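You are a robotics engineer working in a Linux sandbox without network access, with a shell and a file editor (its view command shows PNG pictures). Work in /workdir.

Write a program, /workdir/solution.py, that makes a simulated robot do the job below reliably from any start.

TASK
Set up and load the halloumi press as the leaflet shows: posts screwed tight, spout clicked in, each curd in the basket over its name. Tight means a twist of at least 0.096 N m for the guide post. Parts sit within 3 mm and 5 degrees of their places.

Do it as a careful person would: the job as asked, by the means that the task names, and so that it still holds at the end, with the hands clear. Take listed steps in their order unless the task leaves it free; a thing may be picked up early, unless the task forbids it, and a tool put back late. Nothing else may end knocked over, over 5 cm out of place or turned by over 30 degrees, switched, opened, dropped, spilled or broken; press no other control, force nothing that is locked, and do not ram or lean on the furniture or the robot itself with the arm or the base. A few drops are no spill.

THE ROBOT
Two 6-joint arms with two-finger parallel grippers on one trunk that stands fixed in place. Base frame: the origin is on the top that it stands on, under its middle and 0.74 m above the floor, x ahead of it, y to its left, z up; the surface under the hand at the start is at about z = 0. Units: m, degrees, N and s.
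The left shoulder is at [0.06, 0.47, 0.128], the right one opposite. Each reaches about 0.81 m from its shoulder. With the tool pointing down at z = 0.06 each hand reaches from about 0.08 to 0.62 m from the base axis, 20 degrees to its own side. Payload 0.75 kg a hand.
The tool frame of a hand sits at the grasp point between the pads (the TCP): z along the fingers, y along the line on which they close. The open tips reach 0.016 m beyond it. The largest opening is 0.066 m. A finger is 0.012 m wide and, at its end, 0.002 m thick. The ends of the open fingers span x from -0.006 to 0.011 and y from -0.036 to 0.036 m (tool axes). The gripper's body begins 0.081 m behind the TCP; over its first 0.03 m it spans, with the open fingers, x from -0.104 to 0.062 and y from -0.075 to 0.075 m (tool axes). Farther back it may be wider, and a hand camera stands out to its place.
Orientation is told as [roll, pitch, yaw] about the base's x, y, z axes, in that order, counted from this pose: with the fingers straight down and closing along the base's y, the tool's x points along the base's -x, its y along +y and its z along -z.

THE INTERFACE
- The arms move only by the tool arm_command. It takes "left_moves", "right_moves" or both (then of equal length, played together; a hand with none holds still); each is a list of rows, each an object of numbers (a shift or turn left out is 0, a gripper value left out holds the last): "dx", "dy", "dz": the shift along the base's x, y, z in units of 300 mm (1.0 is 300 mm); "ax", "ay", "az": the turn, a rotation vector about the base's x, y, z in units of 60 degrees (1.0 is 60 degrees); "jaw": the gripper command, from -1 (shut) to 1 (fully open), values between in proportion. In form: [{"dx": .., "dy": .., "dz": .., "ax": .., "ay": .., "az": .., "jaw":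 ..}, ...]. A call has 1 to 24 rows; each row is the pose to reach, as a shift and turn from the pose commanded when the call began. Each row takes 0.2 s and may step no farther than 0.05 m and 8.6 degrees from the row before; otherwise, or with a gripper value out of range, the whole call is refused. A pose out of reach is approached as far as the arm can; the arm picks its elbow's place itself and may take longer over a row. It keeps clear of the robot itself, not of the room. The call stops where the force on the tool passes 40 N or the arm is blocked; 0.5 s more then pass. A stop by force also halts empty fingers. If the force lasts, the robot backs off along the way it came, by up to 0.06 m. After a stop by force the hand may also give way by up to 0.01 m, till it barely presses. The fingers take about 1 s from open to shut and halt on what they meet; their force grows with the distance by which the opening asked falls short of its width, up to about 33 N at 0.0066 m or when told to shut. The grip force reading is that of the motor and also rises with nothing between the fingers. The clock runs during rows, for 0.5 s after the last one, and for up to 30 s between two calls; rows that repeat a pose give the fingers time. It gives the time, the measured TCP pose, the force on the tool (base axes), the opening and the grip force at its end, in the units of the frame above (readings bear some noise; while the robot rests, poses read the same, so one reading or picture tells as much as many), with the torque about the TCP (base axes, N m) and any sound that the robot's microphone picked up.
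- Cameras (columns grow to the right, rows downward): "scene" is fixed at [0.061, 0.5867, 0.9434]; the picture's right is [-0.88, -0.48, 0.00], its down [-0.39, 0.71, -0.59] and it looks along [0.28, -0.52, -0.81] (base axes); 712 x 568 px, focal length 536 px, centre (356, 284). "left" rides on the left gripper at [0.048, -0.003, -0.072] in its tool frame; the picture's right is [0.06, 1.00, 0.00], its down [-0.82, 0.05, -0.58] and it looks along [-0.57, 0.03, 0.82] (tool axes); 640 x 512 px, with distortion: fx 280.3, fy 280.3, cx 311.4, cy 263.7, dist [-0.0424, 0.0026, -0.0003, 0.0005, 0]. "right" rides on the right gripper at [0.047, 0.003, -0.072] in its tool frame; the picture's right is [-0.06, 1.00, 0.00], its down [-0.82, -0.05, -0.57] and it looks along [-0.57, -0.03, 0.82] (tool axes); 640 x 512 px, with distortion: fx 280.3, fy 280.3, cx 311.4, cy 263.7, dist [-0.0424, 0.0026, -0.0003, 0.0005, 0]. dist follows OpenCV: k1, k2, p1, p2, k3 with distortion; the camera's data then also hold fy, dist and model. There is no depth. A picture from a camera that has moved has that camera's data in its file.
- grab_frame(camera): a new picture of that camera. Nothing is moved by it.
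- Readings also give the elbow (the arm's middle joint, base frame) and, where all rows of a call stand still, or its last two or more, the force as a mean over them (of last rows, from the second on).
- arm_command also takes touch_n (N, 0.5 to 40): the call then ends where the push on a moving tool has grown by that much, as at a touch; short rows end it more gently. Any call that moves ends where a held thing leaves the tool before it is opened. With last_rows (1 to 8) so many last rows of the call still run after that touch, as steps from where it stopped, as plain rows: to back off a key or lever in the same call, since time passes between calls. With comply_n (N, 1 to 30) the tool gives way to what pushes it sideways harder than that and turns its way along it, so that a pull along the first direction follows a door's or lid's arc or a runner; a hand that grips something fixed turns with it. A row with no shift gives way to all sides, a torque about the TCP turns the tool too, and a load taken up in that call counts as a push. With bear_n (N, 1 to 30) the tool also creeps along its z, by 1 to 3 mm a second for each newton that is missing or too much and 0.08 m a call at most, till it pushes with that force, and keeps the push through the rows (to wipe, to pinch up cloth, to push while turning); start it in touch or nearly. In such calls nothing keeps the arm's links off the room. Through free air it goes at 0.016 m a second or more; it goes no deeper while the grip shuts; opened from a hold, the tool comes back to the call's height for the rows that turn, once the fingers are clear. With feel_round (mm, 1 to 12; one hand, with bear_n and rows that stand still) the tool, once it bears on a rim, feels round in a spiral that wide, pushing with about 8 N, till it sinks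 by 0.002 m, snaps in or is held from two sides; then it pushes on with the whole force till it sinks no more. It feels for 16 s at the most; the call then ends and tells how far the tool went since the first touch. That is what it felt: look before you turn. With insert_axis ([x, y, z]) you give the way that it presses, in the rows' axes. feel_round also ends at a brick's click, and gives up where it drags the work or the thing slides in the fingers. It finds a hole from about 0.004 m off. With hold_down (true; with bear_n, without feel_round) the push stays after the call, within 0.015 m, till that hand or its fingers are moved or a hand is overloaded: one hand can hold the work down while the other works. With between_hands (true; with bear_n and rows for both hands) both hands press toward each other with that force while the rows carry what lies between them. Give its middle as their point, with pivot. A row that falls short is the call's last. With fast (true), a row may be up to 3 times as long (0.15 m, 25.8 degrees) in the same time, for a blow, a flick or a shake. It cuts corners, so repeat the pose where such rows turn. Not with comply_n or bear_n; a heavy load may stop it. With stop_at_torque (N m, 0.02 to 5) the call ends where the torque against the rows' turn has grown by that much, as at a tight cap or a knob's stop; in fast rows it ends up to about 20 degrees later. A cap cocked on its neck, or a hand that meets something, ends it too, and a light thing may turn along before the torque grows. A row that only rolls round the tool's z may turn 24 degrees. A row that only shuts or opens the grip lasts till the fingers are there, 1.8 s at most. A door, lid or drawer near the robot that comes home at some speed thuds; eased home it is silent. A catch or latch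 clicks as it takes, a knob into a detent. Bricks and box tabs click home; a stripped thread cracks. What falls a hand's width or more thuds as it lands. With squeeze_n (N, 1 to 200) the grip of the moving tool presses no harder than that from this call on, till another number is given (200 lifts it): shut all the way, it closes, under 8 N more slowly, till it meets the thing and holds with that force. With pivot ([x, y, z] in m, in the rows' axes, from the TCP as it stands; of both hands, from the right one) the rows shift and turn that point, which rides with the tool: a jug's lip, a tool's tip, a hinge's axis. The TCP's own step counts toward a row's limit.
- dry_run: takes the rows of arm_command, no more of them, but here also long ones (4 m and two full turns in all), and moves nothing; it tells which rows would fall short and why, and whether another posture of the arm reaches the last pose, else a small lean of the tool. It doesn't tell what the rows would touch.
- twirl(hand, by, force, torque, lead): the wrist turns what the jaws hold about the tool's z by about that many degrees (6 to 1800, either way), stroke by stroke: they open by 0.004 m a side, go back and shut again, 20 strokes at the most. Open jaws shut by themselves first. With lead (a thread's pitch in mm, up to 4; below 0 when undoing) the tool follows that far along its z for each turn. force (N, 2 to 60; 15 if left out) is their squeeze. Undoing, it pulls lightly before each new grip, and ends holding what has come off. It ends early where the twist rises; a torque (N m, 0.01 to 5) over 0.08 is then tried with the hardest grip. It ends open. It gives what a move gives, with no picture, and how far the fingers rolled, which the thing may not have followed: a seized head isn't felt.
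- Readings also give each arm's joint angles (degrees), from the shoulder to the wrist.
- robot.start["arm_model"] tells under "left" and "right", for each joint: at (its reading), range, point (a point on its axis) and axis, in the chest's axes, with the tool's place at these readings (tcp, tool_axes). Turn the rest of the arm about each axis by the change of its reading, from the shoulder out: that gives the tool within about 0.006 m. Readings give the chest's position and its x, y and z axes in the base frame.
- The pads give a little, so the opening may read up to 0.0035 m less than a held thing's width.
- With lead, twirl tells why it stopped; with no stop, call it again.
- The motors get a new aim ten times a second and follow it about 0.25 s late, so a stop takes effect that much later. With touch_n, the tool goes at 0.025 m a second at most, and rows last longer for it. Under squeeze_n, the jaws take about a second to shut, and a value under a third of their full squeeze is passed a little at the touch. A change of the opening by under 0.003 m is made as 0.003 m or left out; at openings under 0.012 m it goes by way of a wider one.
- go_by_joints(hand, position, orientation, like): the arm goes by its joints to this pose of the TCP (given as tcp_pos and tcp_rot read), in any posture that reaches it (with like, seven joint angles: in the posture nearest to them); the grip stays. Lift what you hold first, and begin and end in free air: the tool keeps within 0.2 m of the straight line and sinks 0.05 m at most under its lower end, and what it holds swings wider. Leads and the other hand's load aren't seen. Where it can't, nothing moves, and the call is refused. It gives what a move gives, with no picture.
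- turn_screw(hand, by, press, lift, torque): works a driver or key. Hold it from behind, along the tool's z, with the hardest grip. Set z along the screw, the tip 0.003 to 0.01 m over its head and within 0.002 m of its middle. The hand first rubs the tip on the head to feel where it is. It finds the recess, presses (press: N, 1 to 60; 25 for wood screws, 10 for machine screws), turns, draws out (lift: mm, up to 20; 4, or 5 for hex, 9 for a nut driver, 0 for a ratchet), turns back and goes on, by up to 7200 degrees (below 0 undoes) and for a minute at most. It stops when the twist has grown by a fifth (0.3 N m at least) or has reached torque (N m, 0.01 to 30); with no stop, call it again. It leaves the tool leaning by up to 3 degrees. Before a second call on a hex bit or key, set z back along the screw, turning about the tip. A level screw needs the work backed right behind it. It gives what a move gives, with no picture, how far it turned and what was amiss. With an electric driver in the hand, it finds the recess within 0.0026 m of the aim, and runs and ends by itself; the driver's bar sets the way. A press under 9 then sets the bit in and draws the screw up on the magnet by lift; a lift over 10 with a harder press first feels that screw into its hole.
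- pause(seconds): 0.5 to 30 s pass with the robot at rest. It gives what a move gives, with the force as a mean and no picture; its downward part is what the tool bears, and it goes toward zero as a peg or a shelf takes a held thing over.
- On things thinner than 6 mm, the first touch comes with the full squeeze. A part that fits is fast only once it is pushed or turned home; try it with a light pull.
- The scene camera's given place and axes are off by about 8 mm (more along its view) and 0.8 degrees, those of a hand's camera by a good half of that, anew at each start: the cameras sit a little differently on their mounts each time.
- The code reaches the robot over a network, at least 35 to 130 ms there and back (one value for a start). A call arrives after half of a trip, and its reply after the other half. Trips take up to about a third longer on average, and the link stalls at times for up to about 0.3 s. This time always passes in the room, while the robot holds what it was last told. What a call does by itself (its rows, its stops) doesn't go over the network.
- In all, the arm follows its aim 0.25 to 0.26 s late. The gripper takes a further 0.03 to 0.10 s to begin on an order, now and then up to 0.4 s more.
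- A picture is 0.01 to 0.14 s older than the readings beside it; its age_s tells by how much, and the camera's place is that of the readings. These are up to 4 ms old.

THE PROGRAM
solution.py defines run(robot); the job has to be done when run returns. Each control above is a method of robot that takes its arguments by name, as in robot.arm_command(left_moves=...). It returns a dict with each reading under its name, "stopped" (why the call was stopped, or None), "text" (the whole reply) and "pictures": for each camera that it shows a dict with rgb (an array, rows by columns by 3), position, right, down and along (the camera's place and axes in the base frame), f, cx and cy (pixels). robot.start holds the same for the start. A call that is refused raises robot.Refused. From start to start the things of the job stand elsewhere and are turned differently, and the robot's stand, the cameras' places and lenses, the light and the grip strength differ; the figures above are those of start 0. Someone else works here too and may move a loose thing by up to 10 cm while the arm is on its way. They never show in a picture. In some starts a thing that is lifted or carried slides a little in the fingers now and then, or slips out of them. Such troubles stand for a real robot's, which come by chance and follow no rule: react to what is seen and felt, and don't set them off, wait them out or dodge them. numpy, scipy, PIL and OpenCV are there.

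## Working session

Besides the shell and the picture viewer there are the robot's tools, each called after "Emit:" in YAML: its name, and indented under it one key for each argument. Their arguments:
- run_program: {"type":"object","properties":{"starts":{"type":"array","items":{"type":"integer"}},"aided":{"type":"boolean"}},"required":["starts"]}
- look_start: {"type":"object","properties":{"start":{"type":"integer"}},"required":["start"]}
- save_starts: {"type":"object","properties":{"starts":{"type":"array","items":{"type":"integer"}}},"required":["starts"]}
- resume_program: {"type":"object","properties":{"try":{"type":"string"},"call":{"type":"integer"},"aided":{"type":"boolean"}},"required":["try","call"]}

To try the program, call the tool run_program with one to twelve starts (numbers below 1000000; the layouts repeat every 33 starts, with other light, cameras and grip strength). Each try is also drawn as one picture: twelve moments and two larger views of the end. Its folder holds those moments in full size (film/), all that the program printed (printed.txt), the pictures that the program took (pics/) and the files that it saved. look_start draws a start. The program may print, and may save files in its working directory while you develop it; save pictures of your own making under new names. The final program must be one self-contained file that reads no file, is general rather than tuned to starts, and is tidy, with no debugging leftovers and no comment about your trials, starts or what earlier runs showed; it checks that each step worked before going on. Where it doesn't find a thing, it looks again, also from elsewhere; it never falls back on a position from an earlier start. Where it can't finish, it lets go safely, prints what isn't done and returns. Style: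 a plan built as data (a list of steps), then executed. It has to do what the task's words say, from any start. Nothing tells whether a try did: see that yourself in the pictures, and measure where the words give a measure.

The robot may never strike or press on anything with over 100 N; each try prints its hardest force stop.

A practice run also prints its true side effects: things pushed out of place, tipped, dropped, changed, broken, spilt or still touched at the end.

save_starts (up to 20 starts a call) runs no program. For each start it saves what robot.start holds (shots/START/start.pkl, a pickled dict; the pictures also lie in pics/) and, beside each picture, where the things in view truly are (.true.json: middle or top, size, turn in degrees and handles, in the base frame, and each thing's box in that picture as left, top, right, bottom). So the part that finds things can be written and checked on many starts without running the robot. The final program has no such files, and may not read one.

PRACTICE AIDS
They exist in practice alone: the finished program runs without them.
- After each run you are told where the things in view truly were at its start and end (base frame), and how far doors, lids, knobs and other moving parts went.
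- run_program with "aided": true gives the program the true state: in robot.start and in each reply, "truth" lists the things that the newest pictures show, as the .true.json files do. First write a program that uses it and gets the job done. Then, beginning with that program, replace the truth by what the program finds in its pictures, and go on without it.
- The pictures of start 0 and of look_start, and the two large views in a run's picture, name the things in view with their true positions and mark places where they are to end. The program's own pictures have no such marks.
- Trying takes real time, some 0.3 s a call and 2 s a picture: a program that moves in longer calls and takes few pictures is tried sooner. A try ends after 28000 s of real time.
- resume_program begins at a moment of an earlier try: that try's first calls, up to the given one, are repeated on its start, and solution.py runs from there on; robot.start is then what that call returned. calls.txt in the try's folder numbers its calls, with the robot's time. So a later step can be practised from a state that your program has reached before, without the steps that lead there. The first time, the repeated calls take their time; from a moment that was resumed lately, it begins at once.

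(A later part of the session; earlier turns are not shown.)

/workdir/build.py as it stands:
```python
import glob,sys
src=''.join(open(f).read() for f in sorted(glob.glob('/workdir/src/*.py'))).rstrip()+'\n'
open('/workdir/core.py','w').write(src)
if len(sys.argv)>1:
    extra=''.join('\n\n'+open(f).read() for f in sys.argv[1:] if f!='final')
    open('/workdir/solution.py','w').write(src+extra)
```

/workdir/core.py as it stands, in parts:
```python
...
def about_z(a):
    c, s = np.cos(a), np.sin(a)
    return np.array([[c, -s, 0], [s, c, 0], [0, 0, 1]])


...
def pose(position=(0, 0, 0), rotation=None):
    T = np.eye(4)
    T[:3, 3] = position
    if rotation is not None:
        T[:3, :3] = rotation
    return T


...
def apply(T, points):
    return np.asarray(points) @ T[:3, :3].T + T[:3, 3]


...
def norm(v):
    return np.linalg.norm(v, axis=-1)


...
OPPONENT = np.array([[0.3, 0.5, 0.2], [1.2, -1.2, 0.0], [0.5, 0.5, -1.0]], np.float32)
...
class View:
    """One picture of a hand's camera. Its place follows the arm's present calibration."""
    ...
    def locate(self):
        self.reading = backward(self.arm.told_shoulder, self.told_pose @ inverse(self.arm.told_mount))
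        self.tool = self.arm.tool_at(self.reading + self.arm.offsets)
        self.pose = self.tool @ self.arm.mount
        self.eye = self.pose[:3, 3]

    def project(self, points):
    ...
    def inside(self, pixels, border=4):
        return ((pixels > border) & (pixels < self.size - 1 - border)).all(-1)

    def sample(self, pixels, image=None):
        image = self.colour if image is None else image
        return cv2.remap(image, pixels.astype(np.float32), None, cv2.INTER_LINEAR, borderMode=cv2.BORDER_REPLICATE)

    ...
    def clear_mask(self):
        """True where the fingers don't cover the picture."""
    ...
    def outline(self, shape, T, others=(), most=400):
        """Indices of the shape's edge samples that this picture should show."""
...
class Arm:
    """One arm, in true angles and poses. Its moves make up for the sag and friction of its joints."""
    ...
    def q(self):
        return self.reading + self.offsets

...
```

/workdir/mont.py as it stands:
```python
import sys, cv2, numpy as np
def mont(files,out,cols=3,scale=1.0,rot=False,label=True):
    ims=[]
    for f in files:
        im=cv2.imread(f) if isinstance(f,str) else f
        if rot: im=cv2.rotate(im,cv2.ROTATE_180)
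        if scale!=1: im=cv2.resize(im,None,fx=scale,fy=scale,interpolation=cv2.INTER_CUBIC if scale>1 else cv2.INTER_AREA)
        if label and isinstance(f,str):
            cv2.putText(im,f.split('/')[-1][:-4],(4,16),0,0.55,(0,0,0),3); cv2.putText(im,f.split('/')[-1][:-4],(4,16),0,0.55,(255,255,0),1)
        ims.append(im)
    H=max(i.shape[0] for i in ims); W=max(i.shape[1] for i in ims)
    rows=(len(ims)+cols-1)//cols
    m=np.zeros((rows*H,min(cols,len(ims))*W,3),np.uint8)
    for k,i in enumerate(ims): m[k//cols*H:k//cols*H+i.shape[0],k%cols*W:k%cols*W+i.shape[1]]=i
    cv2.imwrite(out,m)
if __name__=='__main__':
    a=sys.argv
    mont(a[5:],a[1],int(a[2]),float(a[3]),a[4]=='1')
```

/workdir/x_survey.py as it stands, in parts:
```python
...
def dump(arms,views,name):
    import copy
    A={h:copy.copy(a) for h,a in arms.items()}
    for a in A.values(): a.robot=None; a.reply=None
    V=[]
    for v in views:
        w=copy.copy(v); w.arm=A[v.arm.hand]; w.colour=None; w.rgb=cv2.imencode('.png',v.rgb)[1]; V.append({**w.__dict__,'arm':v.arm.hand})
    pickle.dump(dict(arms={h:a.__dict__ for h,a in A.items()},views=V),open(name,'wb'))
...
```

Emit:
run_program:
  starts: [0,3,5,7,9,11,14,17,20,24,28,32]

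```text
start 0: the program ran to its end; ended at 134 s after 57 calls; force stops 0; side effects: none; picture: runs/014_start0/film.png
truly, at the start (base frame, m): draining board middle [0.38, -0.047, 0.048], turned -90.0 degrees; whey cup middle [0.281, -0.529, 0.023], turned 87.0 degrees; rush basket middle [0.28, 0.264, 0.018], turned 64.0 degrees; plain curd middle [0.272, -0.384, 0.022], turned 71.0 degrees; curd follower middle [0.547, 0.263, 0.015], turned 32.0 degrees; rush basket middle [0.165, 0.239, 0.018], turned 116.0 degrees; mint curd middle [0.156, -0.302, 0.022], turned -140.0 degrees; curd follower middle [0.433, 0.327, 0.015], turned -145.0 degrees; rush basket middle [0.187, 0.356, 0.018], turned -160.0 degrees; plain curd middle [0.711, -0.398, 0.022], turned -105.0 degrees; curd follower middle [0.644, 0.276, 0.015], turned -104.0 degrees; rush basket middle [0.43, 0.202, 0.018], turned 147.0 degrees; chilli curd middle [0.462, -0.403, 0.022], turned -178.0 degrees; curd follower middle [0.567, 0.356, 0.015], turned -12.0 degrees; press beam middle [0.238, -0.02, 0.028], turned -92.0 degrees; press weight middle [0.46, -0.502, 0.015], turned 145.0 degrees
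truly, at the end (base frame, m): draining board middle [0.38, -0.047, 0.048], turned -90.0 degrees; whey cup middle [0.281, -0.529, 0.023], turned 87.0 degrees; rush basket middle [0.28, 0.264, 0.018], turned 64.0 degrees; plain curd middle [0.272, -0.384, 0.022], turned 71.0 degrees; curd follower middle [0.547, 0.263, 0.015], turned 32.0 degrees; rush basket middle [0.165, 0.239, 0.018], turned 116.0 degrees; mint curd middle [0.156, -0.302, 0.022], turned -140.0 degrees; curd follower middle [0.433, 0.327, 0.015], turned -145.0 degrees; rush basket middle [0.187, 0.356, 0.018], turned -160.0 degrees; plain curd middle [0.711, -0.398, 0.022], turned -105.0 degrees; curd follower middle [0.644, 0.276, 0.015], turned -104.0 degrees; rush basket middle [0.43, 0.202, 0.018], turned 147.0 degrees; chilli curd middle [0.462, -0.403, 0.022], turned -178.0 degrees; curd follower middle [0.567, 0.356, 0.015], turned -12.0 degrees; press beam middle [0.238, -0.02, 0.028], turned -92.0 degrees; press weight middle [0.46, -0.502, 0.015], turned 145.0 degrees
cal 0.15235552050115952

start 3: the program ran to its end; ended at 131 s after 57 calls; force stops 0; side effects: none; picture: runs/014_start3/film.png
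truly, at the start (base frame, m): draining board middle [0.428, -0.093, 0.048], turned -91.0 degrees; whey cup middle [0.241, -0.146, 0.023], turned -80.0 degrees; rush basket middle [0.225, 0.245, 0.018], turned 82.0 degrees; plain curd middle [0.539, -0.564, 0.022], turned -144.0 degrees; curd follower middle [0.531, 0.339, 0.015], turned -159.0 degrees; rush basket middle [0.341, 0.203, 0.018], turned 14.0 degrees; mint curd middle [0.421, -0.589, 0.022], turned 5.0 degrees; curd follower middle [0.432, 0.159, 0.015], turned -76.0 degrees; rush basket middle [0.676, 0.175, 0.018], turned -175.0 degrees; curd follower middle [0.32, 0.307, 0.015], turned -59.0 degrees; rush basket middle [0.547, 0.189, 0.018], turned 53.0 degrees; chilli curd middle [0.403, -0.427, 0.022], turned -103.0 degrees; curd follower middle [0.428, 0.289, 0.015], turned -112.0 degrees; press beam middle [0.142, -0.011, 0.028], turned 92.0 degrees; press weight middle [0.379, -0.519, 0.015], turned 9.0 degrees; press weight middle [0.225, -0.423, 0.015], turned 74.0 degrees
truly, at the end (base frame, m): draining board middle [0.428, -0.093, 0.048], turned -91.0 degrees; whey cup middle [0.241, -0.146, 0.023], turned -80.0 degrees; rush basket middle [0.225, 0.245, 0.018], turned 82.0 degrees; plain curd middle [0.539, -0.564, 0.022], turned -144.0 degrees; curd follower middle [0.531, 0.339, 0.015], turned -159.0 degrees; rush basket middle [0.341, 0.203, 0.018], turned 14.0 degrees; mint curd middle [0.421, -0.589, 0.022], turned 5.0 degrees; curd follower middle [0.432, 0.159, 0.015], turned -76.0 degrees; rush basket middle [0.676, 0.175, 0.018], turned -175.0 degrees; plain curd middle [0.149, -0.239, 0.022], turned 71.0 degrees; curd follower middle [0.32, 0.307, 0.015], turned -59.0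 degrees; rush basket middle [0.547, 0.189, 0.018], turned 53.0 degrees; chilli curd middle [0.403, -0.427, 0.022], turned -103.0 degrees; curd follower middle [0.428, 0.289, 0.015], turned -112.0 degrees; press beam middle [0.142, -0.011, 0.028], turned 92.0 degrees; press weight middle [0.379, -0.519, 0.015], turned 9.0 degrees
cal 0.1647573353675698

start 5: the program ran to its end; ended at 128 s after 56 calls; force stops 0; side effects: none; picture: runs/014_start5/film.png
truly, at the start (base frame, m): draining board middle [0.402, 0.007, 0.048], turned -94.0 degrees; whey cup middle [0.248, -0.1, 0.023], turned -86.0 degrees; rush basket middle [0.244, 0.339, 0.018], turned 30.0 degrees; plain curd middle [0.251, -0.311, 0.022], turned -151.0 degrees; curd follower middle [0.237, 0.236, 0.015], turned 161.0 degrees; rush basket middle [0.347, 0.252, 0.018], turned -163.0 degrees; mint curd middle [0.083, -0.139, 0.022], turned -101.0 degrees; curd follower middle [0.079, 0.103, 0.015], turned -148.0 degrees; rush basket middle [0.323, 0.451, 0.018], turned 163.0 degrees; plain curd middle [0.586, -0.39, 0.022], turned 21.0 degrees; curd follower middle [0.248, 0.075, 0.015], turned -94.0 degrees; rush basket middle [0.438, 0.332, 0.018], turned 33.0 degrees; chilli curd middle [0.345, -0.353, 0.022], turned 47.0 degrees; curd follower middle [0.631, 0.31, 0.015], turned 70.0 degrees; press beam middle [0.17, 0.0, 0.028], turned -90.0 degrees; press weight middle [0.253, -0.404, 0.015], turned -173.0 degrees
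truly, at the end (base frame, m): draining board middle [0.402, 0.007, 0.048], turned -94.0 degrees; whey cup middle [0.248, -0.1, 0.023], turned -86.0 degrees; rush basket middle [0.244, 0.339, 0.018], turned 30.0 degrees; plain curd middle [0.251, -0.311, 0.022], turned -151.0 degrees; curd follower middle [0.237, 0.236, 0.015], turned 161.0 degrees; rush basket middle [0.347, 0.252, 0.018], turned -163.0 degrees; mint curd middle [0.083, -0.139, 0.022], turned -101.0 degrees; curd follower middle [0.079, 0.103, 0.015], turned -148.0 degrees; rush basket middle [0.323, 0.451, 0.018], turned 163.0 degrees; plain curd middle [0.586, -0.39, 0.022], turned 21.0 degrees; curd follower middle [0.248, 0.075, 0.015], turned -94.0 degrees; rush basket middle [0.438, 0.332, 0.018], turned 33.0 degrees; chilli curd middle [0.345, -0.353, 0.022], turned 47.0 degrees; press beam middle [0.17, 0.0, 0.028], turned -90.0 degrees; press weight middle [0.253, -0.404, 0.015], turned -173.0 degrees; press weight middle [0.4, -0.514, 0.015], turned 148.0 degrees
cal 0.16752666309780395

start 7: the program ran to its end; ended at 129 s after 56 calls; force stops 0; side effects: none; picture: runs/014_start7/film.png
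truly, at the start (base frame, m): draining board middle [0.397, 0.057, 0.048], turned -84.0 degrees; whey cup middle [0.247, -0.293, 0.023], turned -94.0 degrees; rush basket middle [0.217, 0.324, 0.018], turned 36.0 degrees; plain curd middle [0.507, -0.271, 0.022], turned -87.0 degrees; curd follower middle [0.506, 0.458, 0.015], turned 162.0 degrees; rush basket middle [0.074, 0.13, 0.018], turned 42.0 degrees; mint curd middle [0.359, -0.418, 0.022], turned -52.0 degrees; curd follower middle [0.213, 0.471, 0.015], turned -109.0 degrees; rush basket middle [0.327, 0.342, 0.018], turned 146.0 degrees; plain curd middle [0.655, -0.236, 0.022], turned -90.0 degrees; curd follower middle [0.352, 0.492, 0.015], turned 107.0 degrees; rush basket middle [0.629, 0.357, 0.018], turned 25.0 degrees; chilli curd middle [0.125, 0.0, 0.022], turned -43.0 degrees; curd follower middle [0.463, 0.382, 0.015], turned 93.0 degrees; press beam middle [0.24, 0.083, 0.028], turned -89.0 degrees; press weight middle [0.125, -0.229, 0.015], turned -63.0 degrees
truly, at the end (base frame, m): draining board middle [0.397, 0.057, 0.048], turned -84.0 degrees; whey cup middle [0.247, -0.293, 0.023], turned -94.0 degrees; rush basket middle [0.217, 0.324, 0.018], turned 36.0 degrees; plain curd middle [0.507, -0.271, 0.022], turned -87.0 degrees; curd follower middle [0.506, 0.458, 0.015], turned 162.0 degrees; rush basket middle [0.074, 0.13, 0.018], turned 42.0 degrees; mint curd middle [0.359, -0.418, 0.022], turned -52.0 degrees; curd follower middle [0.213, 0.471, 0.015], turned -109.0 degrees; rush basket middle [0.327, 0.342, 0.018], turned 146.0 degrees; plain curd middle [0.655, -0.236, 0.022], turned -90.0 degrees; curd follower middle [0.352, 0.492, 0.015], turned 107.0 degrees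; rush basket middle [0.629, 0.357, 0.018], turned 25.0 degrees; chilli curd middle [0.125, 0.0, 0.022], turned -43.0 degrees; curd follower middle [0.463, 0.382, 0.015], turned 93.0 degrees; press beam middle [0.24, 0.083, 0.028], turned -89.0 degrees; press weight middle [0.125, -0.229, 0.015], turned -63.0 degrees
cal 0.15761236892662153

start 9: the program ran to its end; ended at 132 s after 57 calls; force stops 0; side effects: none; picture: runs/014_start9/film.png
truly, at the start (base frame, m): draining board middle [0.472, -0.051, 0.048], turned -89.0 degrees; whey cup middle [0.312, -0.131, 0.023], turned -92.0 degrees; rush basket middle [0.156, 0.201, 0.018], turned 82.0 degrees; plain curd middle [0.469, -0.575, 0.022], turned -151.0 degrees; curd follower middle [0.367, 0.343, 0.015], turned 136.0 degrees; rush basket middle [0.222, 0.336, 0.018], turned 34.0 degrees; mint curd middle [0.171, -0.304, 0.022], turned -136.0 degrees; curd follower middle [0.128, 0.028, 0.015], turned -160.0 degrees; rush basket middle [0.537, 0.204, 0.018], turned -145.0 degrees; plain curd middle [0.326, -0.325, 0.028], turned -64.0 degrees; curd follower middle [0.438, 0.223, 0.015], turned 122.0 degrees; rush basket middle [0.322, 0.239, 0.018], turned -121.0 degrees; chilli curd middle [0.218, -0.422, 0.022], turned -111.0 degrees; curd follower middle [0.613, 0.335, 0.015], turned -122.0 degrees; press beam middle [0.228, -0.052, 0.028], turned -91.0 degrees; press weight middle [0.27, -0.538, 0.015], turned 158.0 degrees
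truly, at the end (base frame, m): draining board middle [0.472, -0.051, 0.048], turned -89.0 degrees; whey cup middle [0.312, -0.131, 0.023], turned -92.0 degrees; rush basket middle [0.156, 0.201, 0.018], turned 82.0 degrees; plain curd middle [0.469, -0.575, 0.022], turned -151.0 degrees; curd follower middle [0.367, 0.343, 0.015], turned 136.0 degrees; rush basket middle [0.222, 0.336, 0.018], turned 34.0 degrees; mint curd middle [0.171, -0.304, 0.022], turned -136.0 degrees; curd follower middle [0.128, 0.028, 0.015], turned -160.0 degrees; rush basket middle [0.537, 0.204, 0.018], turned -145.0 degrees; plain curd middle [0.326, -0.325, 0.028], turned -64.0 degrees; curd follower middle [0.438, 0.223, 0.015], turned 122.0 degrees; rush basket middle [0.322, 0.239, 0.018], turned -121.0 degrees; chilli curd middle [0.218, -0.422, 0.022], turned -111.0 degrees; curd follower middle [0.613, 0.335, 0.015], turned -122.0 degrees; press beam middle [0.228, -0.052, 0.028], turned -91.0 degrees; press weight middle [0.27, -0.538, 0.015], turned 158.0 degrees
cal 0.17454093960273948

start 11: the program ran to its end; ended at 134 s after 57 calls; force stops 0; side effects: none; picture: runs/014_start11/film.png
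truly, at the start (base frame, m): draining board middle [0.421, 0.15, 0.048], turned -90.0 degrees; whey cup middle [0.289, 0.048, 0.023], turned -85.0 degrees; rush basket middle [0.233, 0.586, 0.018], turned -122.0 degrees; plain curd middle [0.277, -0.175, 0.022], turned -172.0 degrees; curd follower middle [0.293, 0.499, 0.015], turned -98.0 degrees; rush basket middle [0.366, 0.407, 0.018], turned -103.0 degrees; mint curd middle [0.268, -0.259, 0.022], turned -101.0 degrees; curd follower middle [0.362, 0.525, 0.015], turned -88.0 degrees; rush basket middle [0.485, 0.444, 0.018], turned -164.0 degrees; plain curd middle [0.419, -0.319, 0.022], turned -122.0 degrees; curd follower middle [0.195, 0.485, 0.015], turned 25.0 degrees; rush basket middle [0.62, 0.486, 0.018], turned -150.0 degrees; chilli curd middle [0.427, -0.406, 0.022], turned 58.0 degrees; curd follower middle [0.492, 0.601, 0.015], turned 83.0 degrees; press beam middle [0.209, 0.137, 0.028], turned -94.0 degrees; press weight middle [0.585, -0.235, 0.015], turned 116.0 degrees
truly, at the end (base frame, m): draining board middle [0.421, 0.15, 0.048], turned -90.0 degrees; whey cup middle [0.289, 0.048, 0.023], turned -85.0 degrees; rush basket middle [0.233, 0.586, 0.018], turned -122.0 degrees; plain curd middle [0.277, -0.175, 0.022], turned -172.0 degrees; curd follower middle [0.293, 0.499, 0.015], turned -98.0 degrees; rush basket middle [0.366, 0.407, 0.018], turned -103.0 degrees; mint curd middle [0.268, -0.259, 0.022], turned -101.0 degrees; curd follower middle [0.362, 0.525, 0.015], turned -88.0 degrees; rush basket middle [0.485, 0.444, 0.018], turned -164.0 degrees; plain curd middle [0.419, -0.319, 0.022], turned -122.0 degrees; curd follower middle [0.195, 0.485, 0.015], turned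 25.0 degrees; rush basket middle [0.62, 0.486, 0.018], turned -150.0 degrees; chilli curd middle [0.427, -0.406, 0.022], turned 58.0 degrees; curd follower middle [0.492, 0.601, 0.015], turned 83.0 degrees; press beam middle [0.209, 0.137, 0.028], turned -94.0 degrees; press weight middle [0.585, -0.235, 0.015], turned 116.0 degrees
cal 0.1563231458254557

start 14: the program ran to its end; ended at 130 s after 57 calls; force stops 0; side effects: none; picture: runs/014_start14/film.png
truly, at the start (base frame, m): draining board middle [0.427, -0.045, 0.048], turned -86.0 degrees; whey cup middle [0.229, 0.031, 0.023], turned -156.0 degrees; rush basket middle [0.323, 0.346, 0.018], turned 23.0 degrees; plain curd middle [0.715, -0.453, 0.022], turned -32.0 degrees; curd follower middle [0.146, 0.199, 0.015], turned 178.0 degrees; rush basket middle [0.269, 0.122, 0.018], turned 86.0 degrees; mint curd middle [0.318, -0.39, 0.022], turned 132.0 degrees; curd follower middle [0.36, 0.245, 0.015], turned 19.0 degrees; rush basket middle [0.487, 0.212, 0.018], turned -113.0 degrees; plain curd middle [0.642, -0.373, 0.022], turned 11.0 degrees; curd follower middle [0.62, 0.305, 0.015], turned 124.0 degrees; rush basket middle [0.639, 0.188, 0.018], turned 66.0 degrees; chilli curd middle [0.579, -0.451, 0.022], turned -52.0 degrees; curd follower middle [0.572, 0.416, 0.015], turned -90.0 degrees; press beam middle [0.118, -0.042, 0.028], turned -81.0 degrees; press weight middle [0.573, -0.575, 0.015], turned 172.0 degrees
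truly, at the end (base frame, m): draining board middle [0.427, -0.045, 0.048], turned -86.0 degrees; whey cup middle [0.229, 0.031, 0.023], turned -156.0 degrees; rush basket middle [0.323, 0.346, 0.018], turned 23.0 degrees; plain curd middle [0.715, -0.453, 0.022], turned -32.0 degrees; curd follower middle [0.146, 0.199, 0.015], turned 178.0 degrees; rush basket middle [0.269, 0.122, 0.018], turned 86.0 degrees; mint curd middle [0.318, -0.39, 0.022], turned 132.0 degrees; curd follower middle [0.36, 0.245, 0.015], turned 19.0 degrees; rush basket middle [0.487, 0.212, 0.018], turned -113.0 degrees; plain curd middle [0.642, -0.373, 0.022], turned 11.0 degrees; curd follower middle [0.62, 0.305, 0.015], turned 124.0 degrees; rush basket middle [0.639, 0.188, 0.018], turned 66.0 degrees; chilli curd middle [0.579, -0.451, 0.022], turned -52.0 degrees; curd follower middle [0.572, 0.416, 0.015], turned -90.0 degrees; press beam middle [0.118, -0.042, 0.028], turned -81.0 degrees; press weight middle [0.573, -0.575, 0.015], turned 172.0 degrees
cal 0.167194461204723

start 17: the program ran to its end; ended at 130 s after 56 calls; force stops 0; side effects: none; picture: runs/014_start17/film.png
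truly, at the start (base frame, m): draining board middle [0.453, 0.047, 0.048], turned -94.0 degrees; whey cup middle [0.292, 0.045, 0.023], turned -103.0 degrees; rush basket middle [0.518, 0.389, 0.018], turned 54.0 degrees; plain curd middle [0.669, -0.328, 0.022], turned -62.0 degrees; curd follower middle [0.365, 0.421, 0.015], turned -113.0 degrees; rush basket middle [0.368, 0.33, 0.018], turned -79.0 degrees; mint curd middle [0.176, -0.124, 0.022], turned -93.0 degrees; curd follower middle [0.224, 0.477, 0.015], turned 69.0 degrees; rush basket middle [0.461, 0.282, 0.018], turned -85.0 degrees; plain curd middle [0.5, -0.316, 0.022], turned -87.0 degrees; curd follower middle [0.437, 0.416, 0.015], turned -6.0 degrees; rush basket middle [0.639, 0.376, 0.018], turned -41.0 degrees; chilli curd middle [0.215, -0.199, 0.028], turned 91.0 degrees; curd follower middle [0.4, 0.499, 0.015], turned -166.0 degrees; press beam middle [0.167, 0.169, 0.028], turned 102.0 degrees; press weight middle [0.3, -0.351, 0.015], turned 40.0 degrees
truly, at the end (base frame, m): draining board middle [0.453, 0.047, 0.048], turned -94.0 degrees; whey cup middle [0.292, 0.045, 0.023], turned -103.0 degrees; rush basket middle [0.518, 0.389, 0.018], turned 54.0 degrees; plain curd middle [0.669, -0.328, 0.022], turned -62.0 degrees; rush basket middle [0.368, 0.33, 0.018], turned -79.0 degrees; mint curd middle [0.176, -0.124, 0.022], turned -93.0 degrees; curd follower middle [0.224, 0.477, 0.015], turned 69.0 degrees; rush basket middle [0.461, 0.282, 0.018], turned -85.0 degrees; plain curd middle [0.5, -0.316, 0.022], turned -87.0 degrees; rush basket middle [0.639, 0.376, 0.018], turned -41.0 degrees; chilli curd middle [0.215, -0.199, 0.028], turned 91.0 degrees; curd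 follower middle [0.4, 0.499, 0.015], turned -166.0 degrees; press beam middle [0.167, 0.169, 0.028], turned 102.0 degrees; press weight middle [0.3, -0.351, 0.015], turned 40.0 degrees; press weight middle [0.392, -0.35, 0.015], turned 67.0 degrees; whey spout middle [0.297, 0.222, 0.008], turned 45.0 degrees
cal 0.16886708952288043

start 20: the program ran to its end; ended at 131 s after 57 calls; force stops 0; side effects: none; picture: runs/014_start20/film.png
truly, at the start (base frame, m): draining board middle [0.42, -0.05, 0.048], turned -90.0 degrees; whey cup middle [0.627, -0.287, 0.023], turned -98.0 degrees; rush basket middle [0.067, 0.099, 0.018], turned 175.0 degrees; plain curd middle [0.721, -0.293, 0.022], turned -27.0 degrees; curd follower middle [0.171, 0.198, 0.015], turned 44.0 degrees; rush basket middle [0.211, 0.376, 0.018], turned 70.0 degrees; mint curd middle [0.491, -0.464, 0.022], turned -51.0 degrees; curd follower middle [0.407, 0.198, 0.015], turned 94.0 degrees; rush basket middle [0.491, 0.391, 0.018], turned -135.0 degrees; plain curd middle [0.429, -0.274, 0.028], turned -76.0 degrees; curd follower middle [0.298, 0.182, 0.015], turned -74.0 degrees; rush basket middle [0.497, 0.234, 0.018], turned -30.0 degrees; chilli curd middle [0.267, -0.357, 0.022], turned -64.0 degrees; curd follower middle [0.618, 0.29, 0.015], turned -170.0 degrees; press beam middle [0.25, -0.053, 0.028], turned -96.0 degrees; press weight middle [0.216, -0.458, 0.015], turned 23.0 degrees
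truly, at the end (base frame, m): draining board middle [0.42, -0.05, 0.048], turned -90.0 degrees; whey cup middle [0.627, -0.287, 0.023], turned -98.0 degrees; rush basket middle [0.067, 0.099, 0.018], turned 175.0 degrees; plain curd middle [0.721, -0.293, 0.022], turned -27.0 degrees; curd follower middle [0.171, 0.198, 0.015], turned 44.0 degrees; rush basket middle [0.211, 0.376, 0.018], turned 70.0 degrees; mint curd middle [0.491, -0.464, 0.022], turned -51.0 degrees; curd follower middle [0.407, 0.198, 0.015], turned 94.0 degrees; rush basket middle [0.491, 0.391, 0.018], turned -135.0 degrees; plain curd middle [0.429, -0.274, 0.028], turned -76.0 degrees; curd follower middle [0.298, 0.182, 0.015], turned -74.0 degrees; rush basket middle [0.497, 0.234, 0.018], turned -30.0 degrees; chilli curd middle [0.267, -0.357, 0.022], turned -64.0 degrees; curd follower middle [0.618, 0.29, 0.015], turned -170.0 degrees; press beam middle [0.25, -0.053, 0.028], turned -96.0 degrees; press weight middle [0.216, -0.458, 0.015], turned 23.0 degrees
cal 0.16871278593231037

start 24: the program ran to its end; ended at 132 s after 57 calls; force stops 0; side effects: none; picture: runs/014_start24/film.png
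truly, at the start (base frame, m): draining board middle [0.448, 0.012, 0.048], turned -86.0 degrees; whey cup middle [0.287, 0.16, 0.023], turned 11.0 degrees; rush basket middle [0.044, 0.209, 0.018], turned -117.0 degrees; plain curd middle [0.262, -0.328, 0.026], turned -151.0 degrees; curd follower middle [0.232, 0.418, 0.015], turned -103.0 degrees; rush basket middle [0.283, 0.245, 0.018], turned 79.0 degrees; mint curd middle [0.132, -0.179, 0.022], turned -174.0 degrees; curd follower middle [0.456, 0.362, 0.015], turned 96.0 degrees; rush basket middle [0.435, 0.274, 0.018], turned -114.0 degrees; plain curd middle [0.528, -0.45, 0.022], turned -3.0 degrees; curd follower middle [0.533, 0.356, 0.015], turned -159.0 degrees; rush basket middle [0.455, 0.444, 0.018], turned 94.0 degrees; chilli curd middle [0.443, -0.419, 0.022], turned 178.0 degrees; curd follower middle [0.532, 0.243, 0.015], turned -78.0 degrees; press beam middle [0.215, 0.016, 0.028], turned -88.0 degrees; press weight middle [0.234, -0.453, 0.015], turned -21.0 degrees
truly, at the end (base frame, m): draining board middle [0.448, 0.012, 0.048], turned -86.0 degrees; whey cup middle [0.287, 0.16, 0.023], turned 11.0 degrees; rush basket middle [0.044, 0.209, 0.018], turned -117.0 degrees; plain curd middle [0.262, -0.328, 0.026], turned -151.0 degrees; curd follower middle [0.232, 0.418, 0.015], turned -103.0 degrees; rush basket middle [0.283, 0.245, 0.018], turned 79.0 degrees; mint curd middle [0.132, -0.179, 0.022], turned -174.0 degrees; curd follower middle [0.456, 0.362, 0.015], turned 96.0 degrees; plain curd middle [0.528, -0.45, 0.022], turned -3.0 degrees; curd follower middle [0.533, 0.356, 0.015], turned -159.0 degrees; rush basket middle [0.455, 0.444, 0.018], turned 94.0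 degrees; chilli curd middle [0.443, -0.419, 0.022], turned 178.0 degrees; curd follower middle [0.532, 0.243, 0.015], turned -78.0 degrees; press beam middle [0.215, 0.016, 0.028], turned -88.0 degrees; press weight middle [0.234, -0.453, 0.015], turned -21.0 degrees; press weight middle [0.722, -0.37, 0.015], turned 97.0 degrees
cal 0.168509745399028

start 28: the program ran to its end; ended at 130 s after 56 calls; force stops 0; side effects: none; picture: runs/014_start28/film.png
truly, at the start (base frame, m): draining board middle [0.444, 0.067, 0.048], turned -91.0 degrees; whey cup middle [0.32, -0.307, 0.023], turned -144.0 degrees; rush basket middle [0.419, 0.423, 0.018], turned 154.0 degrees; plain curd middle [0.365, -0.206, 0.028], turned -88.0 degrees; curd follower middle [0.18, 0.373, 0.015], turned -5.0 degrees; rush basket middle [0.32, 0.466, 0.018], turned 115.0 degrees; mint curd middle [0.089, -0.021, 0.022], turned 168.0 degrees; curd follower middle [0.431, 0.316, 0.015], turned 91.0 degrees; rush basket middle [0.526, 0.417, 0.018], turned -96.0 degrees; plain curd middle [0.552, -0.391, 0.022], turned 63.0 degrees; curd follower middle [0.149, 0.232, 0.015], turned 162.0 degrees; rush basket middle [0.565, 0.319, 0.018], turned 115.0 degrees; curd follower middle [0.674, 0.385, 0.015], turned -19.0 degrees; press beam middle [0.261, 0.086, 0.028], turned -104.0 degrees; press weight middle [0.469, -0.414, 0.015], turned 27.0 degrees; press weight middle [0.348, -0.397, 0.015], turned 62.0 degrees
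truly, at the end (base frame, m): draining board middle [0.444, 0.067, 0.048], turned -91.0 degrees; whey cup middle [0.32, -0.307, 0.023], turned -144.0 degrees; rush basket middle [0.419, 0.423, 0.018], turned 154.0 degrees; plain curd middle [0.365, -0.206, 0.028], turned -88.0 degrees; curd follower middle [0.18, 0.373, 0.015], turned -5.0 degrees; rush basket middle [0.32, 0.466, 0.018], turned 115.0 degrees; mint curd middle [0.089, -0.021, 0.022], turned 168.0 degrees; curd follower middle [0.431, 0.316, 0.015], turned 91.0 degrees; rush basket middle [0.526, 0.417, 0.018], turned -96.0 degrees; plain curd middle [0.552, -0.391, 0.022], turned 63.0 degrees; curd follower middle [0.149, 0.232, 0.015], turned 162.0 degrees; rush basket middle [0.565, 0.319, 0.018], turned 115.0 degrees; chilli curd middle [0.194, -0.272, 0.022], turned -175.0 degrees; curd follower middle [0.674, 0.385, 0.015], turned -19.0 degrees; press beam middle [0.261, 0.086, 0.028], turned -104.0 degrees; press weight middle [0.469, -0.414, 0.015], turned 27.0 degrees
cal 0.1725954527179805

start 32: the program ran to its end; ended at 130 s after 56 calls; force stops 0; side effects: none; picture: runs/014_start32/film.png
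truly, at the start (base frame, m): draining board middle [0.38, -0.039, 0.048], turned 94.0 degrees; whey cup middle [0.146, -0.103, 0.023], turned 84.0 degrees; rush basket middle [0.123, 0.16, 0.018], turned -122.0 degrees; plain curd middle [0.609, -0.327, 0.022], turned 81.0 degrees; curd follower middle [0.483, 0.414, 0.015], turned -61.0 degrees; rush basket middle [0.316, 0.254, 0.018], turned 179.0 degrees; mint curd middle [0.36, -0.317, 0.028], turned 127.0 degrees; curd follower middle [0.35, 0.394, 0.015], turned 132.0 degrees; rush basket middle [0.408, 0.214, 0.018], turned -92.0 degrees; plain curd middle [0.603, -0.469, 0.022], turned -83.0 degrees; curd follower middle [0.51, 0.235, 0.015], turned 36.0 degrees; rush basket middle [0.656, 0.24, 0.018], turned 42.0 degrees; chilli curd middle [0.444, -0.361, 0.022], turned -9.0 degrees; curd follower middle [0.544, 0.11, 0.015], turned 90.0 degrees; press beam middle [0.22, -0.05, 0.028], turned -90.0 degrees; press weight middle [0.426, -0.539, 0.015], turned 132.0 degrees
truly, at the end (base frame, m): draining board middle [0.38, -0.039, 0.048], turned 94.0 degrees; whey cup middle [0.146, -0.103, 0.023], turned 84.0 degrees; rush basket middle [0.123, 0.16, 0.018], turned -122.0 degrees; plain curd middle [0.609, -0.327, 0.022], turned 81.0 degrees; curd follower middle [0.483, 0.414, 0.015], turned -61.0 degrees; rush basket middle [0.316, 0.254, 0.018], turned 179.0 degrees; mint curd middle [0.36, -0.317, 0.028], turned 127.0 degrees; curd follower middle [0.35, 0.394, 0.015], turned 132.0 degrees; rush basket middle [0.408, 0.214, 0.018], turned -92.0 degrees; plain curd middle [0.603, -0.469, 0.022], turned -83.0 degrees; curd follower middle [0.51, 0.235, 0.015], turned 36.0 degrees; rush basket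 middle [0.656, 0.24, 0.018], turned 42.0 degrees; chilli curd middle [0.444, -0.361, 0.022], turned -9.0 degrees; curd follower middle [0.544, 0.11, 0.015], turned 90.0 degrees; press beam middle [0.22, -0.05, 0.028], turned -90.0 degrees; press weight middle [0.426, -0.539, 0.015], turned 132.0 degrees
cal 0.17666490833483756
```

```bash
cd /workdir
cat > dv.py <<'EOF'
import pickle, types, json, glob, time
from core import *
import core
np.set_printoptions(precision=2,suppress=True,linewidth=170)
def unpack(D):
    arms={}
    for h,d in D['arms'].items():
        a=Arm.__new__(Arm); a.__dict__.update(d); arms[h]=a
    views=[]
    for d in D['views']:
        v=View.__new__(View); v.__dict__.update(d); v.arm=arms[d['arm']]; v.rgb=cv2.imdecode(d['rgb'],1)
        v.colour=cv2.GaussianBlur(v.rgb.astype(np.float32),(0,0),0.6)@OPPONENT.T; v.locate(); views.append(v)
    return arms,views
def load(s):
    f=sorted(glob.glob(f'/workdir/runs/*_start{s}/survey.pkl'))[-1]
    return unpack(pickle.load(open(f,'rb')))
def truth(s):
    out={}
    for f in glob.glob(f'/workdir/shots/{s%33}/pics/*.true.json'):
        d=json.load(open(f))
        for t in (d if isinstance(d,list) else d.get('things',d)):
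            p=t.get('middle',t.get('top')); out[(t['name'],tuple(np.round(p,2)))]=t
    return list(out.values())
def overlay(v,items,scale=3,half=None,others=(),flip=True,centre=None):
    P=[v.project(apply(T,s.points[v.outline(s,T,others)])) for s,T in items]
    A=np.vstack(P) if sum(map(len,P)) else np.array([[320,256.]])
    if half is None: x0,y0,w,h=0,0,640,512
    else:
        c=(A.min(0)+A.max(0))/2 if centre is None else centre; x0=int(np.clip(c[0]-half,0,640-2*half)); y0=int(np.clip(c[1]-half,0,512-2*half)); w=h=2*half
    im=cv2.resize(v.rgb[y0:y0+h,x0:x0+w,::-1],None,fx=scale,fy=scale,interpolation=cv2.INTER_CUBIC)
    for p in P:
        for u in (p-[x0,y0]+.5)*scale-.5: cv2.circle(im,(int(round(u[0]*8)),int(round(u[1]*8))),7 if scale>1.4 else 3,(255,255,0),-1,cv2.LINE_AA,3)
    return cv2.rotate(im,cv2.ROTATE_180) if flip else im
from mont import mont
EOF
python3 build.py; python3 -c "
import json;print(json.dumps(json.load(open('/workdir/shots/0/pics/000_scene.true.json')))[:900])"
cat > t_mos.py <<'EOF'
from dv import *
import sys
def mosaic(views,z,res=0.002):
    X,Y=np.meshgrid(np.arange(0.85,-0.05,-res),np.arange(0.7,-0.7,-res),indexing='ij'); P=np.stack([X,Y,np.full_like(X,z)],-1)
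    S=[];W=[]
    for v in views:
        px=v.project(P); ok=v.inside(px)&(((P-v.eye)@v.pose[:3,2])>0.05)&(v.sample(px,v.clear_mask().astype(np.float32))>0.99)
        d=P-v.eye; w=ok*(-d[...,2]/norm(d)**3).clip(0)**2
        S.append(v.sample(px,v.rgb).astype(np.float32)); W.append(w)
    W=np.array(W,np.float32); S=np.array(S)
    return ((S*W[...,None]).sum(0)/(W.sum(0)[...,None]+1e-9)).astype(np.uint8)[...,::-1].copy(),(W>8).sum(0)
ims=[]
for s in map(int,sys.argv[1:]):
    a,v=load(s); m,c=mosaic(v,0.025); ims.append(m)
ims.append(cv2.applyColorMap((c*40).clip(0,255).astype(np.uint8),cv2.COLORMAP_JET))
mont(ims,'v/m.png',3)
EOF
python3 t_mos.py 0 3 11 20 32
```

```text
{"time_s": 0.0, "things": [{"name": "draining board", "centre": [0.38, -0.047, 0.048], "size": [0.36, 0.199, 0.096], "yaw": -90.0, "tilt": 0, "foot_top_z": [0.0, 0.096], "box": [281, 201, 411, 339]}, {"name": "whey cup", "centre": [0.281, -0.529, 0.023], "size": [0.052, 0.052, 0.046], "yaw": 87.0, "tilt": 0, "foot_top_z": [0.0, 0.046], "box": [473, 145, 496, 171]}, {"name": "rush basket", "centre": [0.28, 0.264, 0.018], "size": [0.058, 0.057, 0.036], "yaw": 64.0, "tilt": 0, "foot_top_z": [0.0, 0.036], "box": [316, 397, 349, 433]}, {"name": "plain curd", "centre": [0.272, -0.384, 0.022], "size": [0.048, 0.048, 0.044], "yaw": 71.0, "tilt": 0, "foot_top_z": [0.0, 0.044], "box": [457, 182, 478, 207]}, {"name": "curd follower", "centre": [0.547, 0.263, 0.015], "size": [0.047, 0.047, 0.03], "yaw": 32.0, "tilt": 0, "foot_top_z": [0.0, 0.03], "box": [203, 347, 228, 370]}, {"name": "rush basket",
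```

View /workdir/v/m.png

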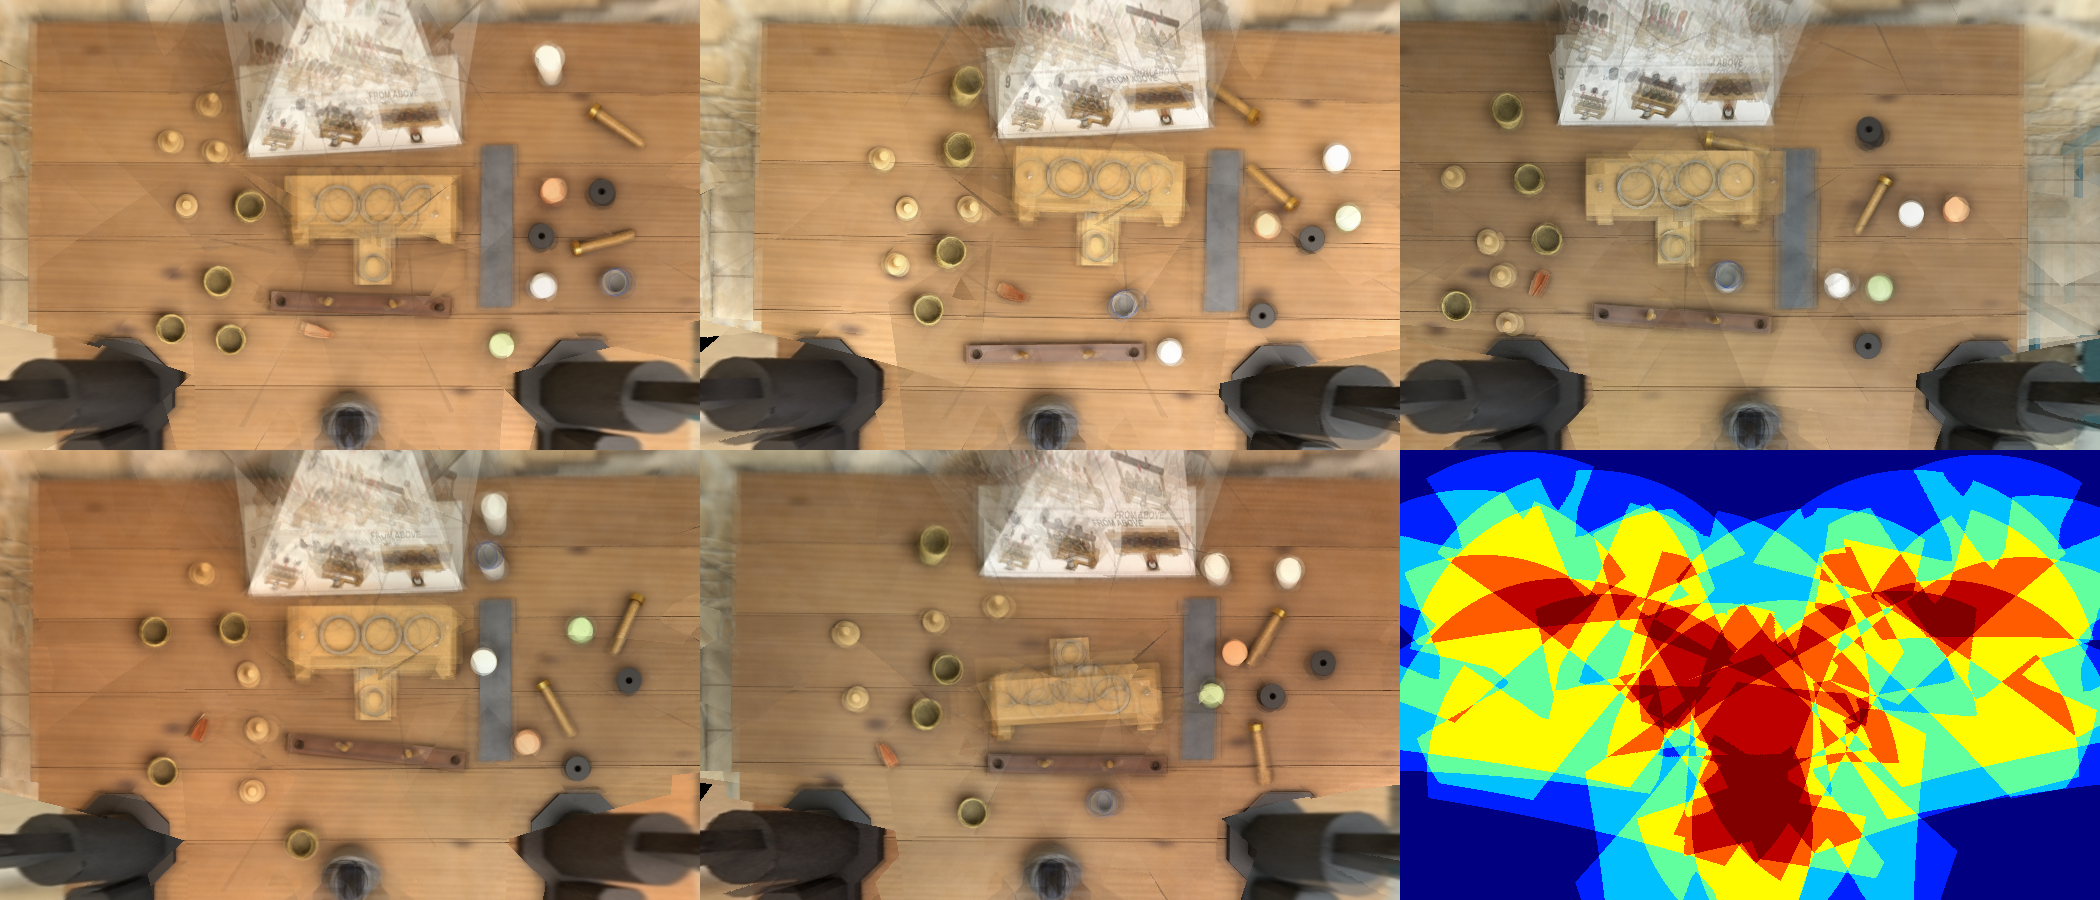

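```bash
cd /workdir && cat > t_col.py <<'EOF'
from dv import *
K={'draining board':'board','whey cup':'cup','rush basket':'basket','plain curd':'plain','mint curd':'mint','chilli curd':'chilli','curd follower':'follower','press beam':'beam','press weight':'weight','whey spout':'spout','guide post':'post'}
TINT=np.array([[.3,.5,.2],[1,-1,0],[0,1,-1]],np.float32)
def tint(v):
    t=np.log(cv2.GaussianBlur(v.rgb.astype(np.float32),(0,0),0.8)+10)@TINT.T
    X,Y=np.meshgrid(np.arange(0.1,0.8,0.01),np.arange(-0.62,0.62,0.01)); P=np.stack([X,Y,0*X],-1)
    px=v.project(P); ok=v.inside(px)&(((P-v.eye)@v.pose[:3,2])>0.05)&(v.sample(px,v.clear_mask().astype(np.float32))>0.99)&(norm(P-v.eye)<0.6)
    s=v.sample(px,t)[ok]; m=np.median(s,0)
    return t,m,s
S={}
for st in [0,1,2,3,5,7,9,11,14,17,20,24,28,32]:
    a,V=load(st); TR=truth(st); ms=[]
    for v in V:
        t,m,s=tint(v); ms.append(m); cm=v.clear_mask().astype(np.float32)
        S.setdefault('table',[]).append((s-m)[::20])
        for th in TR:
            k=K.get(th['name'],th['name']); c=np.array(th['centre'])
            if k=='board': P=c*[1,1,0]+about_z(np.radians(th['yaw']+90))@np.array([0.045,0,0])+np.array([[x,y,.086] for x in(-.04,.04) for y in np.arange(-.16,.16,.03)])
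            elif k=='beam': P=c*[1,1,0]+np.array([[x,0,.016] for x in (-.12,-.1,-.03,0,.03,.1,.12)])@about_z(np.radians(th['yaw'])).T
            elif k=='post': P=c+np.array([[x,0,0] for x in np.arange(-.04,.041,.01)])@about_z(np.radians(th['yaw'])).T
            else:
                r=0.005 if k=='spout' else 0.016; P=c+np.array([[r*np.cos(a)*f,r*np.sin(a)*f,0] for a in np.arange(0,6.28,.8) for f in(.5,1)])
            px=v.project(P)[None]; ok=v.inside(px)&(v.sample(px,cm)>.99)&((P-v.eye)@v.pose[:3,2]>.05)&(norm(P-v.eye)<0.5)&((v.eye-P)[:,2]/norm(P-v.eye)>.75)
            if ok.any(): S.setdefault(k,[]).append(v.sample(px,t)[ok]-m)
    ms=np.array(ms); print(st,'table L',ms[:12].mean(0),ms[:12].std(0),'R',ms[12:].mean(0),ms[12:].std(0),[t['name'] for t in TR if t['name'] in('guide post','whey spout')])
for k,s in S.items():
    s=np.vstack(s); q=np.percentile(s,[5,25,50,75,95],axis=0); print(k,len(s),*q.T)
pickle.dump(S,open('v/col.pkl','wb'))
EOF
python3 t_col.py
```

```text
Traceback (most recent call last):
  File "/workdir/t_col.py", line 12, in <module>
    a,V=load(st); TR=truth(st); ms=[]
                     ~~~~~^^^^
  File "/workdir/dv.py", line 22, in truth
    p=t.get('middle',t.get('top')); out[(t['name'],tuple(np.round(p,2)))]=t
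                                                         ~~~~~~~~^^^^^
TypeError: unsupported operand type(s) for *: 'NoneType' and 'float'
```

```bash
cd /workdir && sed -i "s/p=t.get('middle',t.get('top'));/p=t['centre'];/" dv.py && python3 t_col.py
```

```text
0 table L [5.   0.27 0.39] [0.09 0.02 0.03] R [4.93 0.28 0.38] [0.05 0.01 0.01] []
1 table L [4.91 0.15 0.29] [0.1  0.03 0.03] R [4.84 0.2  0.35] [0.07 0.01 0.01] []
2 table L [4.99 0.3  0.4 ] [0.11 0.03 0.03] R [4.85 0.26 0.37] [0.08 0.02 0.02] []
3 table L [5.06 0.24 0.36] [0.07 0.02 0.02] R [5.07 0.26 0.36] [0.08 0.01 0.02] []
5 table L [5.1  0.25 0.35] [0.06 0.02 0.02] R [4.94 0.24 0.34] [0.05 0.02 0.02] []
7 table L [5.08 0.37 0.47] [0.1  0.03 0.02] R [5.39 0.13 0.39] [0.02 0.04 0.01] []
9 table L [5.01 0.3  0.42] [0.06 0.02 0.02] R [5.12 0.28 0.41] [0.07 0.01 0.02] []
11 table L [4.89 0.18 0.32] [0.09 0.02 0.01] R [4.9  0.21 0.31] [0.09 0.01 0.01] []
14 table L [4.9  0.23 0.36] [0.12 0.02 0.02] R [4.88 0.24 0.35] [0.07 0.01 0.01] []
17 table L [4.82 0.27 0.42] [0.08 0.02 0.02] R [4.78 0.18 0.36] [0.04 0.01 0.01] []
20 table L [4.93 0.34 0.43] [0.1  0.02 0.02] R [4.89 0.24 0.35] [0.07 0.01 0.01] []
24 table L [4.91 0.24 0.33] [0.1  0.02 0.02] R [4.91 0.25 0.38] [0.02 0.01 0.01] []
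28 table L [5.03 0.26 0.43] [0.07 0.02 0.03] R [4.71 0.29 0.44] [0.05 0.01 0.01] []
32 table L [4.9  0.21 0.32] [0.09 0.02 0.02] R [4.83 0.32 0.36] [0.06 0.01 0.01] []
table 31696 [-0.4  -0.1   0.    0.1   0.42] [-0.22 -0.03 -0.    0.02  0.06] [-0.31 -0.04 -0.    0.03  0.1 ]
basket 3047 [-0.83 -0.48 -0.31 -0.14  0.19] [-0.12 -0.1  -0.09 -0.07 -0.02] [-0.01  0.04  0.09  0.14  0.23]
follower 3163 [-0.21  0.07  0.24  0.35  0.47] [-0.22 -0.09 -0.05 -0.02  0.05] [-0.11 -0.01  0.05  0.09  0.17]
board 539 [-0.3   0.08  0.17  0.24  0.35] [-0.11 -0.02 -0.    0.02  0.06] [-0.05  0.05  0.08  0.1   0.14]
beam 478 [-0.37 -0.29 -0.18 -0.02  0.1 ] [-0.09 -0.03  0.04  0.07  0.12] [-0.25 -0.2  -0.14 -0.1  -0.04]
cup 957 [-0.43 -0.24 -0.11  0.02  0.23] [-0.3  -0.22 -0.2  -0.18 -0.08] [-0.56 -0.3  -0.26 -0.24 -0.18]
plain 1303 [0.18 0.42 0.6  0.66 0.73] [-0.29 -0.27 -0.25 -0.21 -0.12] [-0.39 -0.36 -0.31 -0.26 -0.18]
mint 859 [0.07 0.41 0.52 0.57 0.62] [-0.33 -0.32 -0.29 -0.26 -0.15] [-0.38 -0.18 -0.09 -0.03  0.09]
chilli 752 [-0.04  0.34  0.41  0.44  0.52] [-0.29 -0.14 -0.04  0.04  0.18] [-0.38 -0.11 -0.06  0.    0.11]
weight 952 [-1.7  -0.63 -0.47 -0.31 -0.19] [-0.22 -0.2  -0.19 -0.17 -0.07] [-0.31 -0.29 -0.28 -0.26 -0.18]
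```

```bash
cd /workdir && python3 mont.py v/m.png 3 1 1 $(ls runs/014_start7/pics/*_right.png | sed -n '2p;6p;8p;9p;10p;12p')
```

```text
(no output)
```

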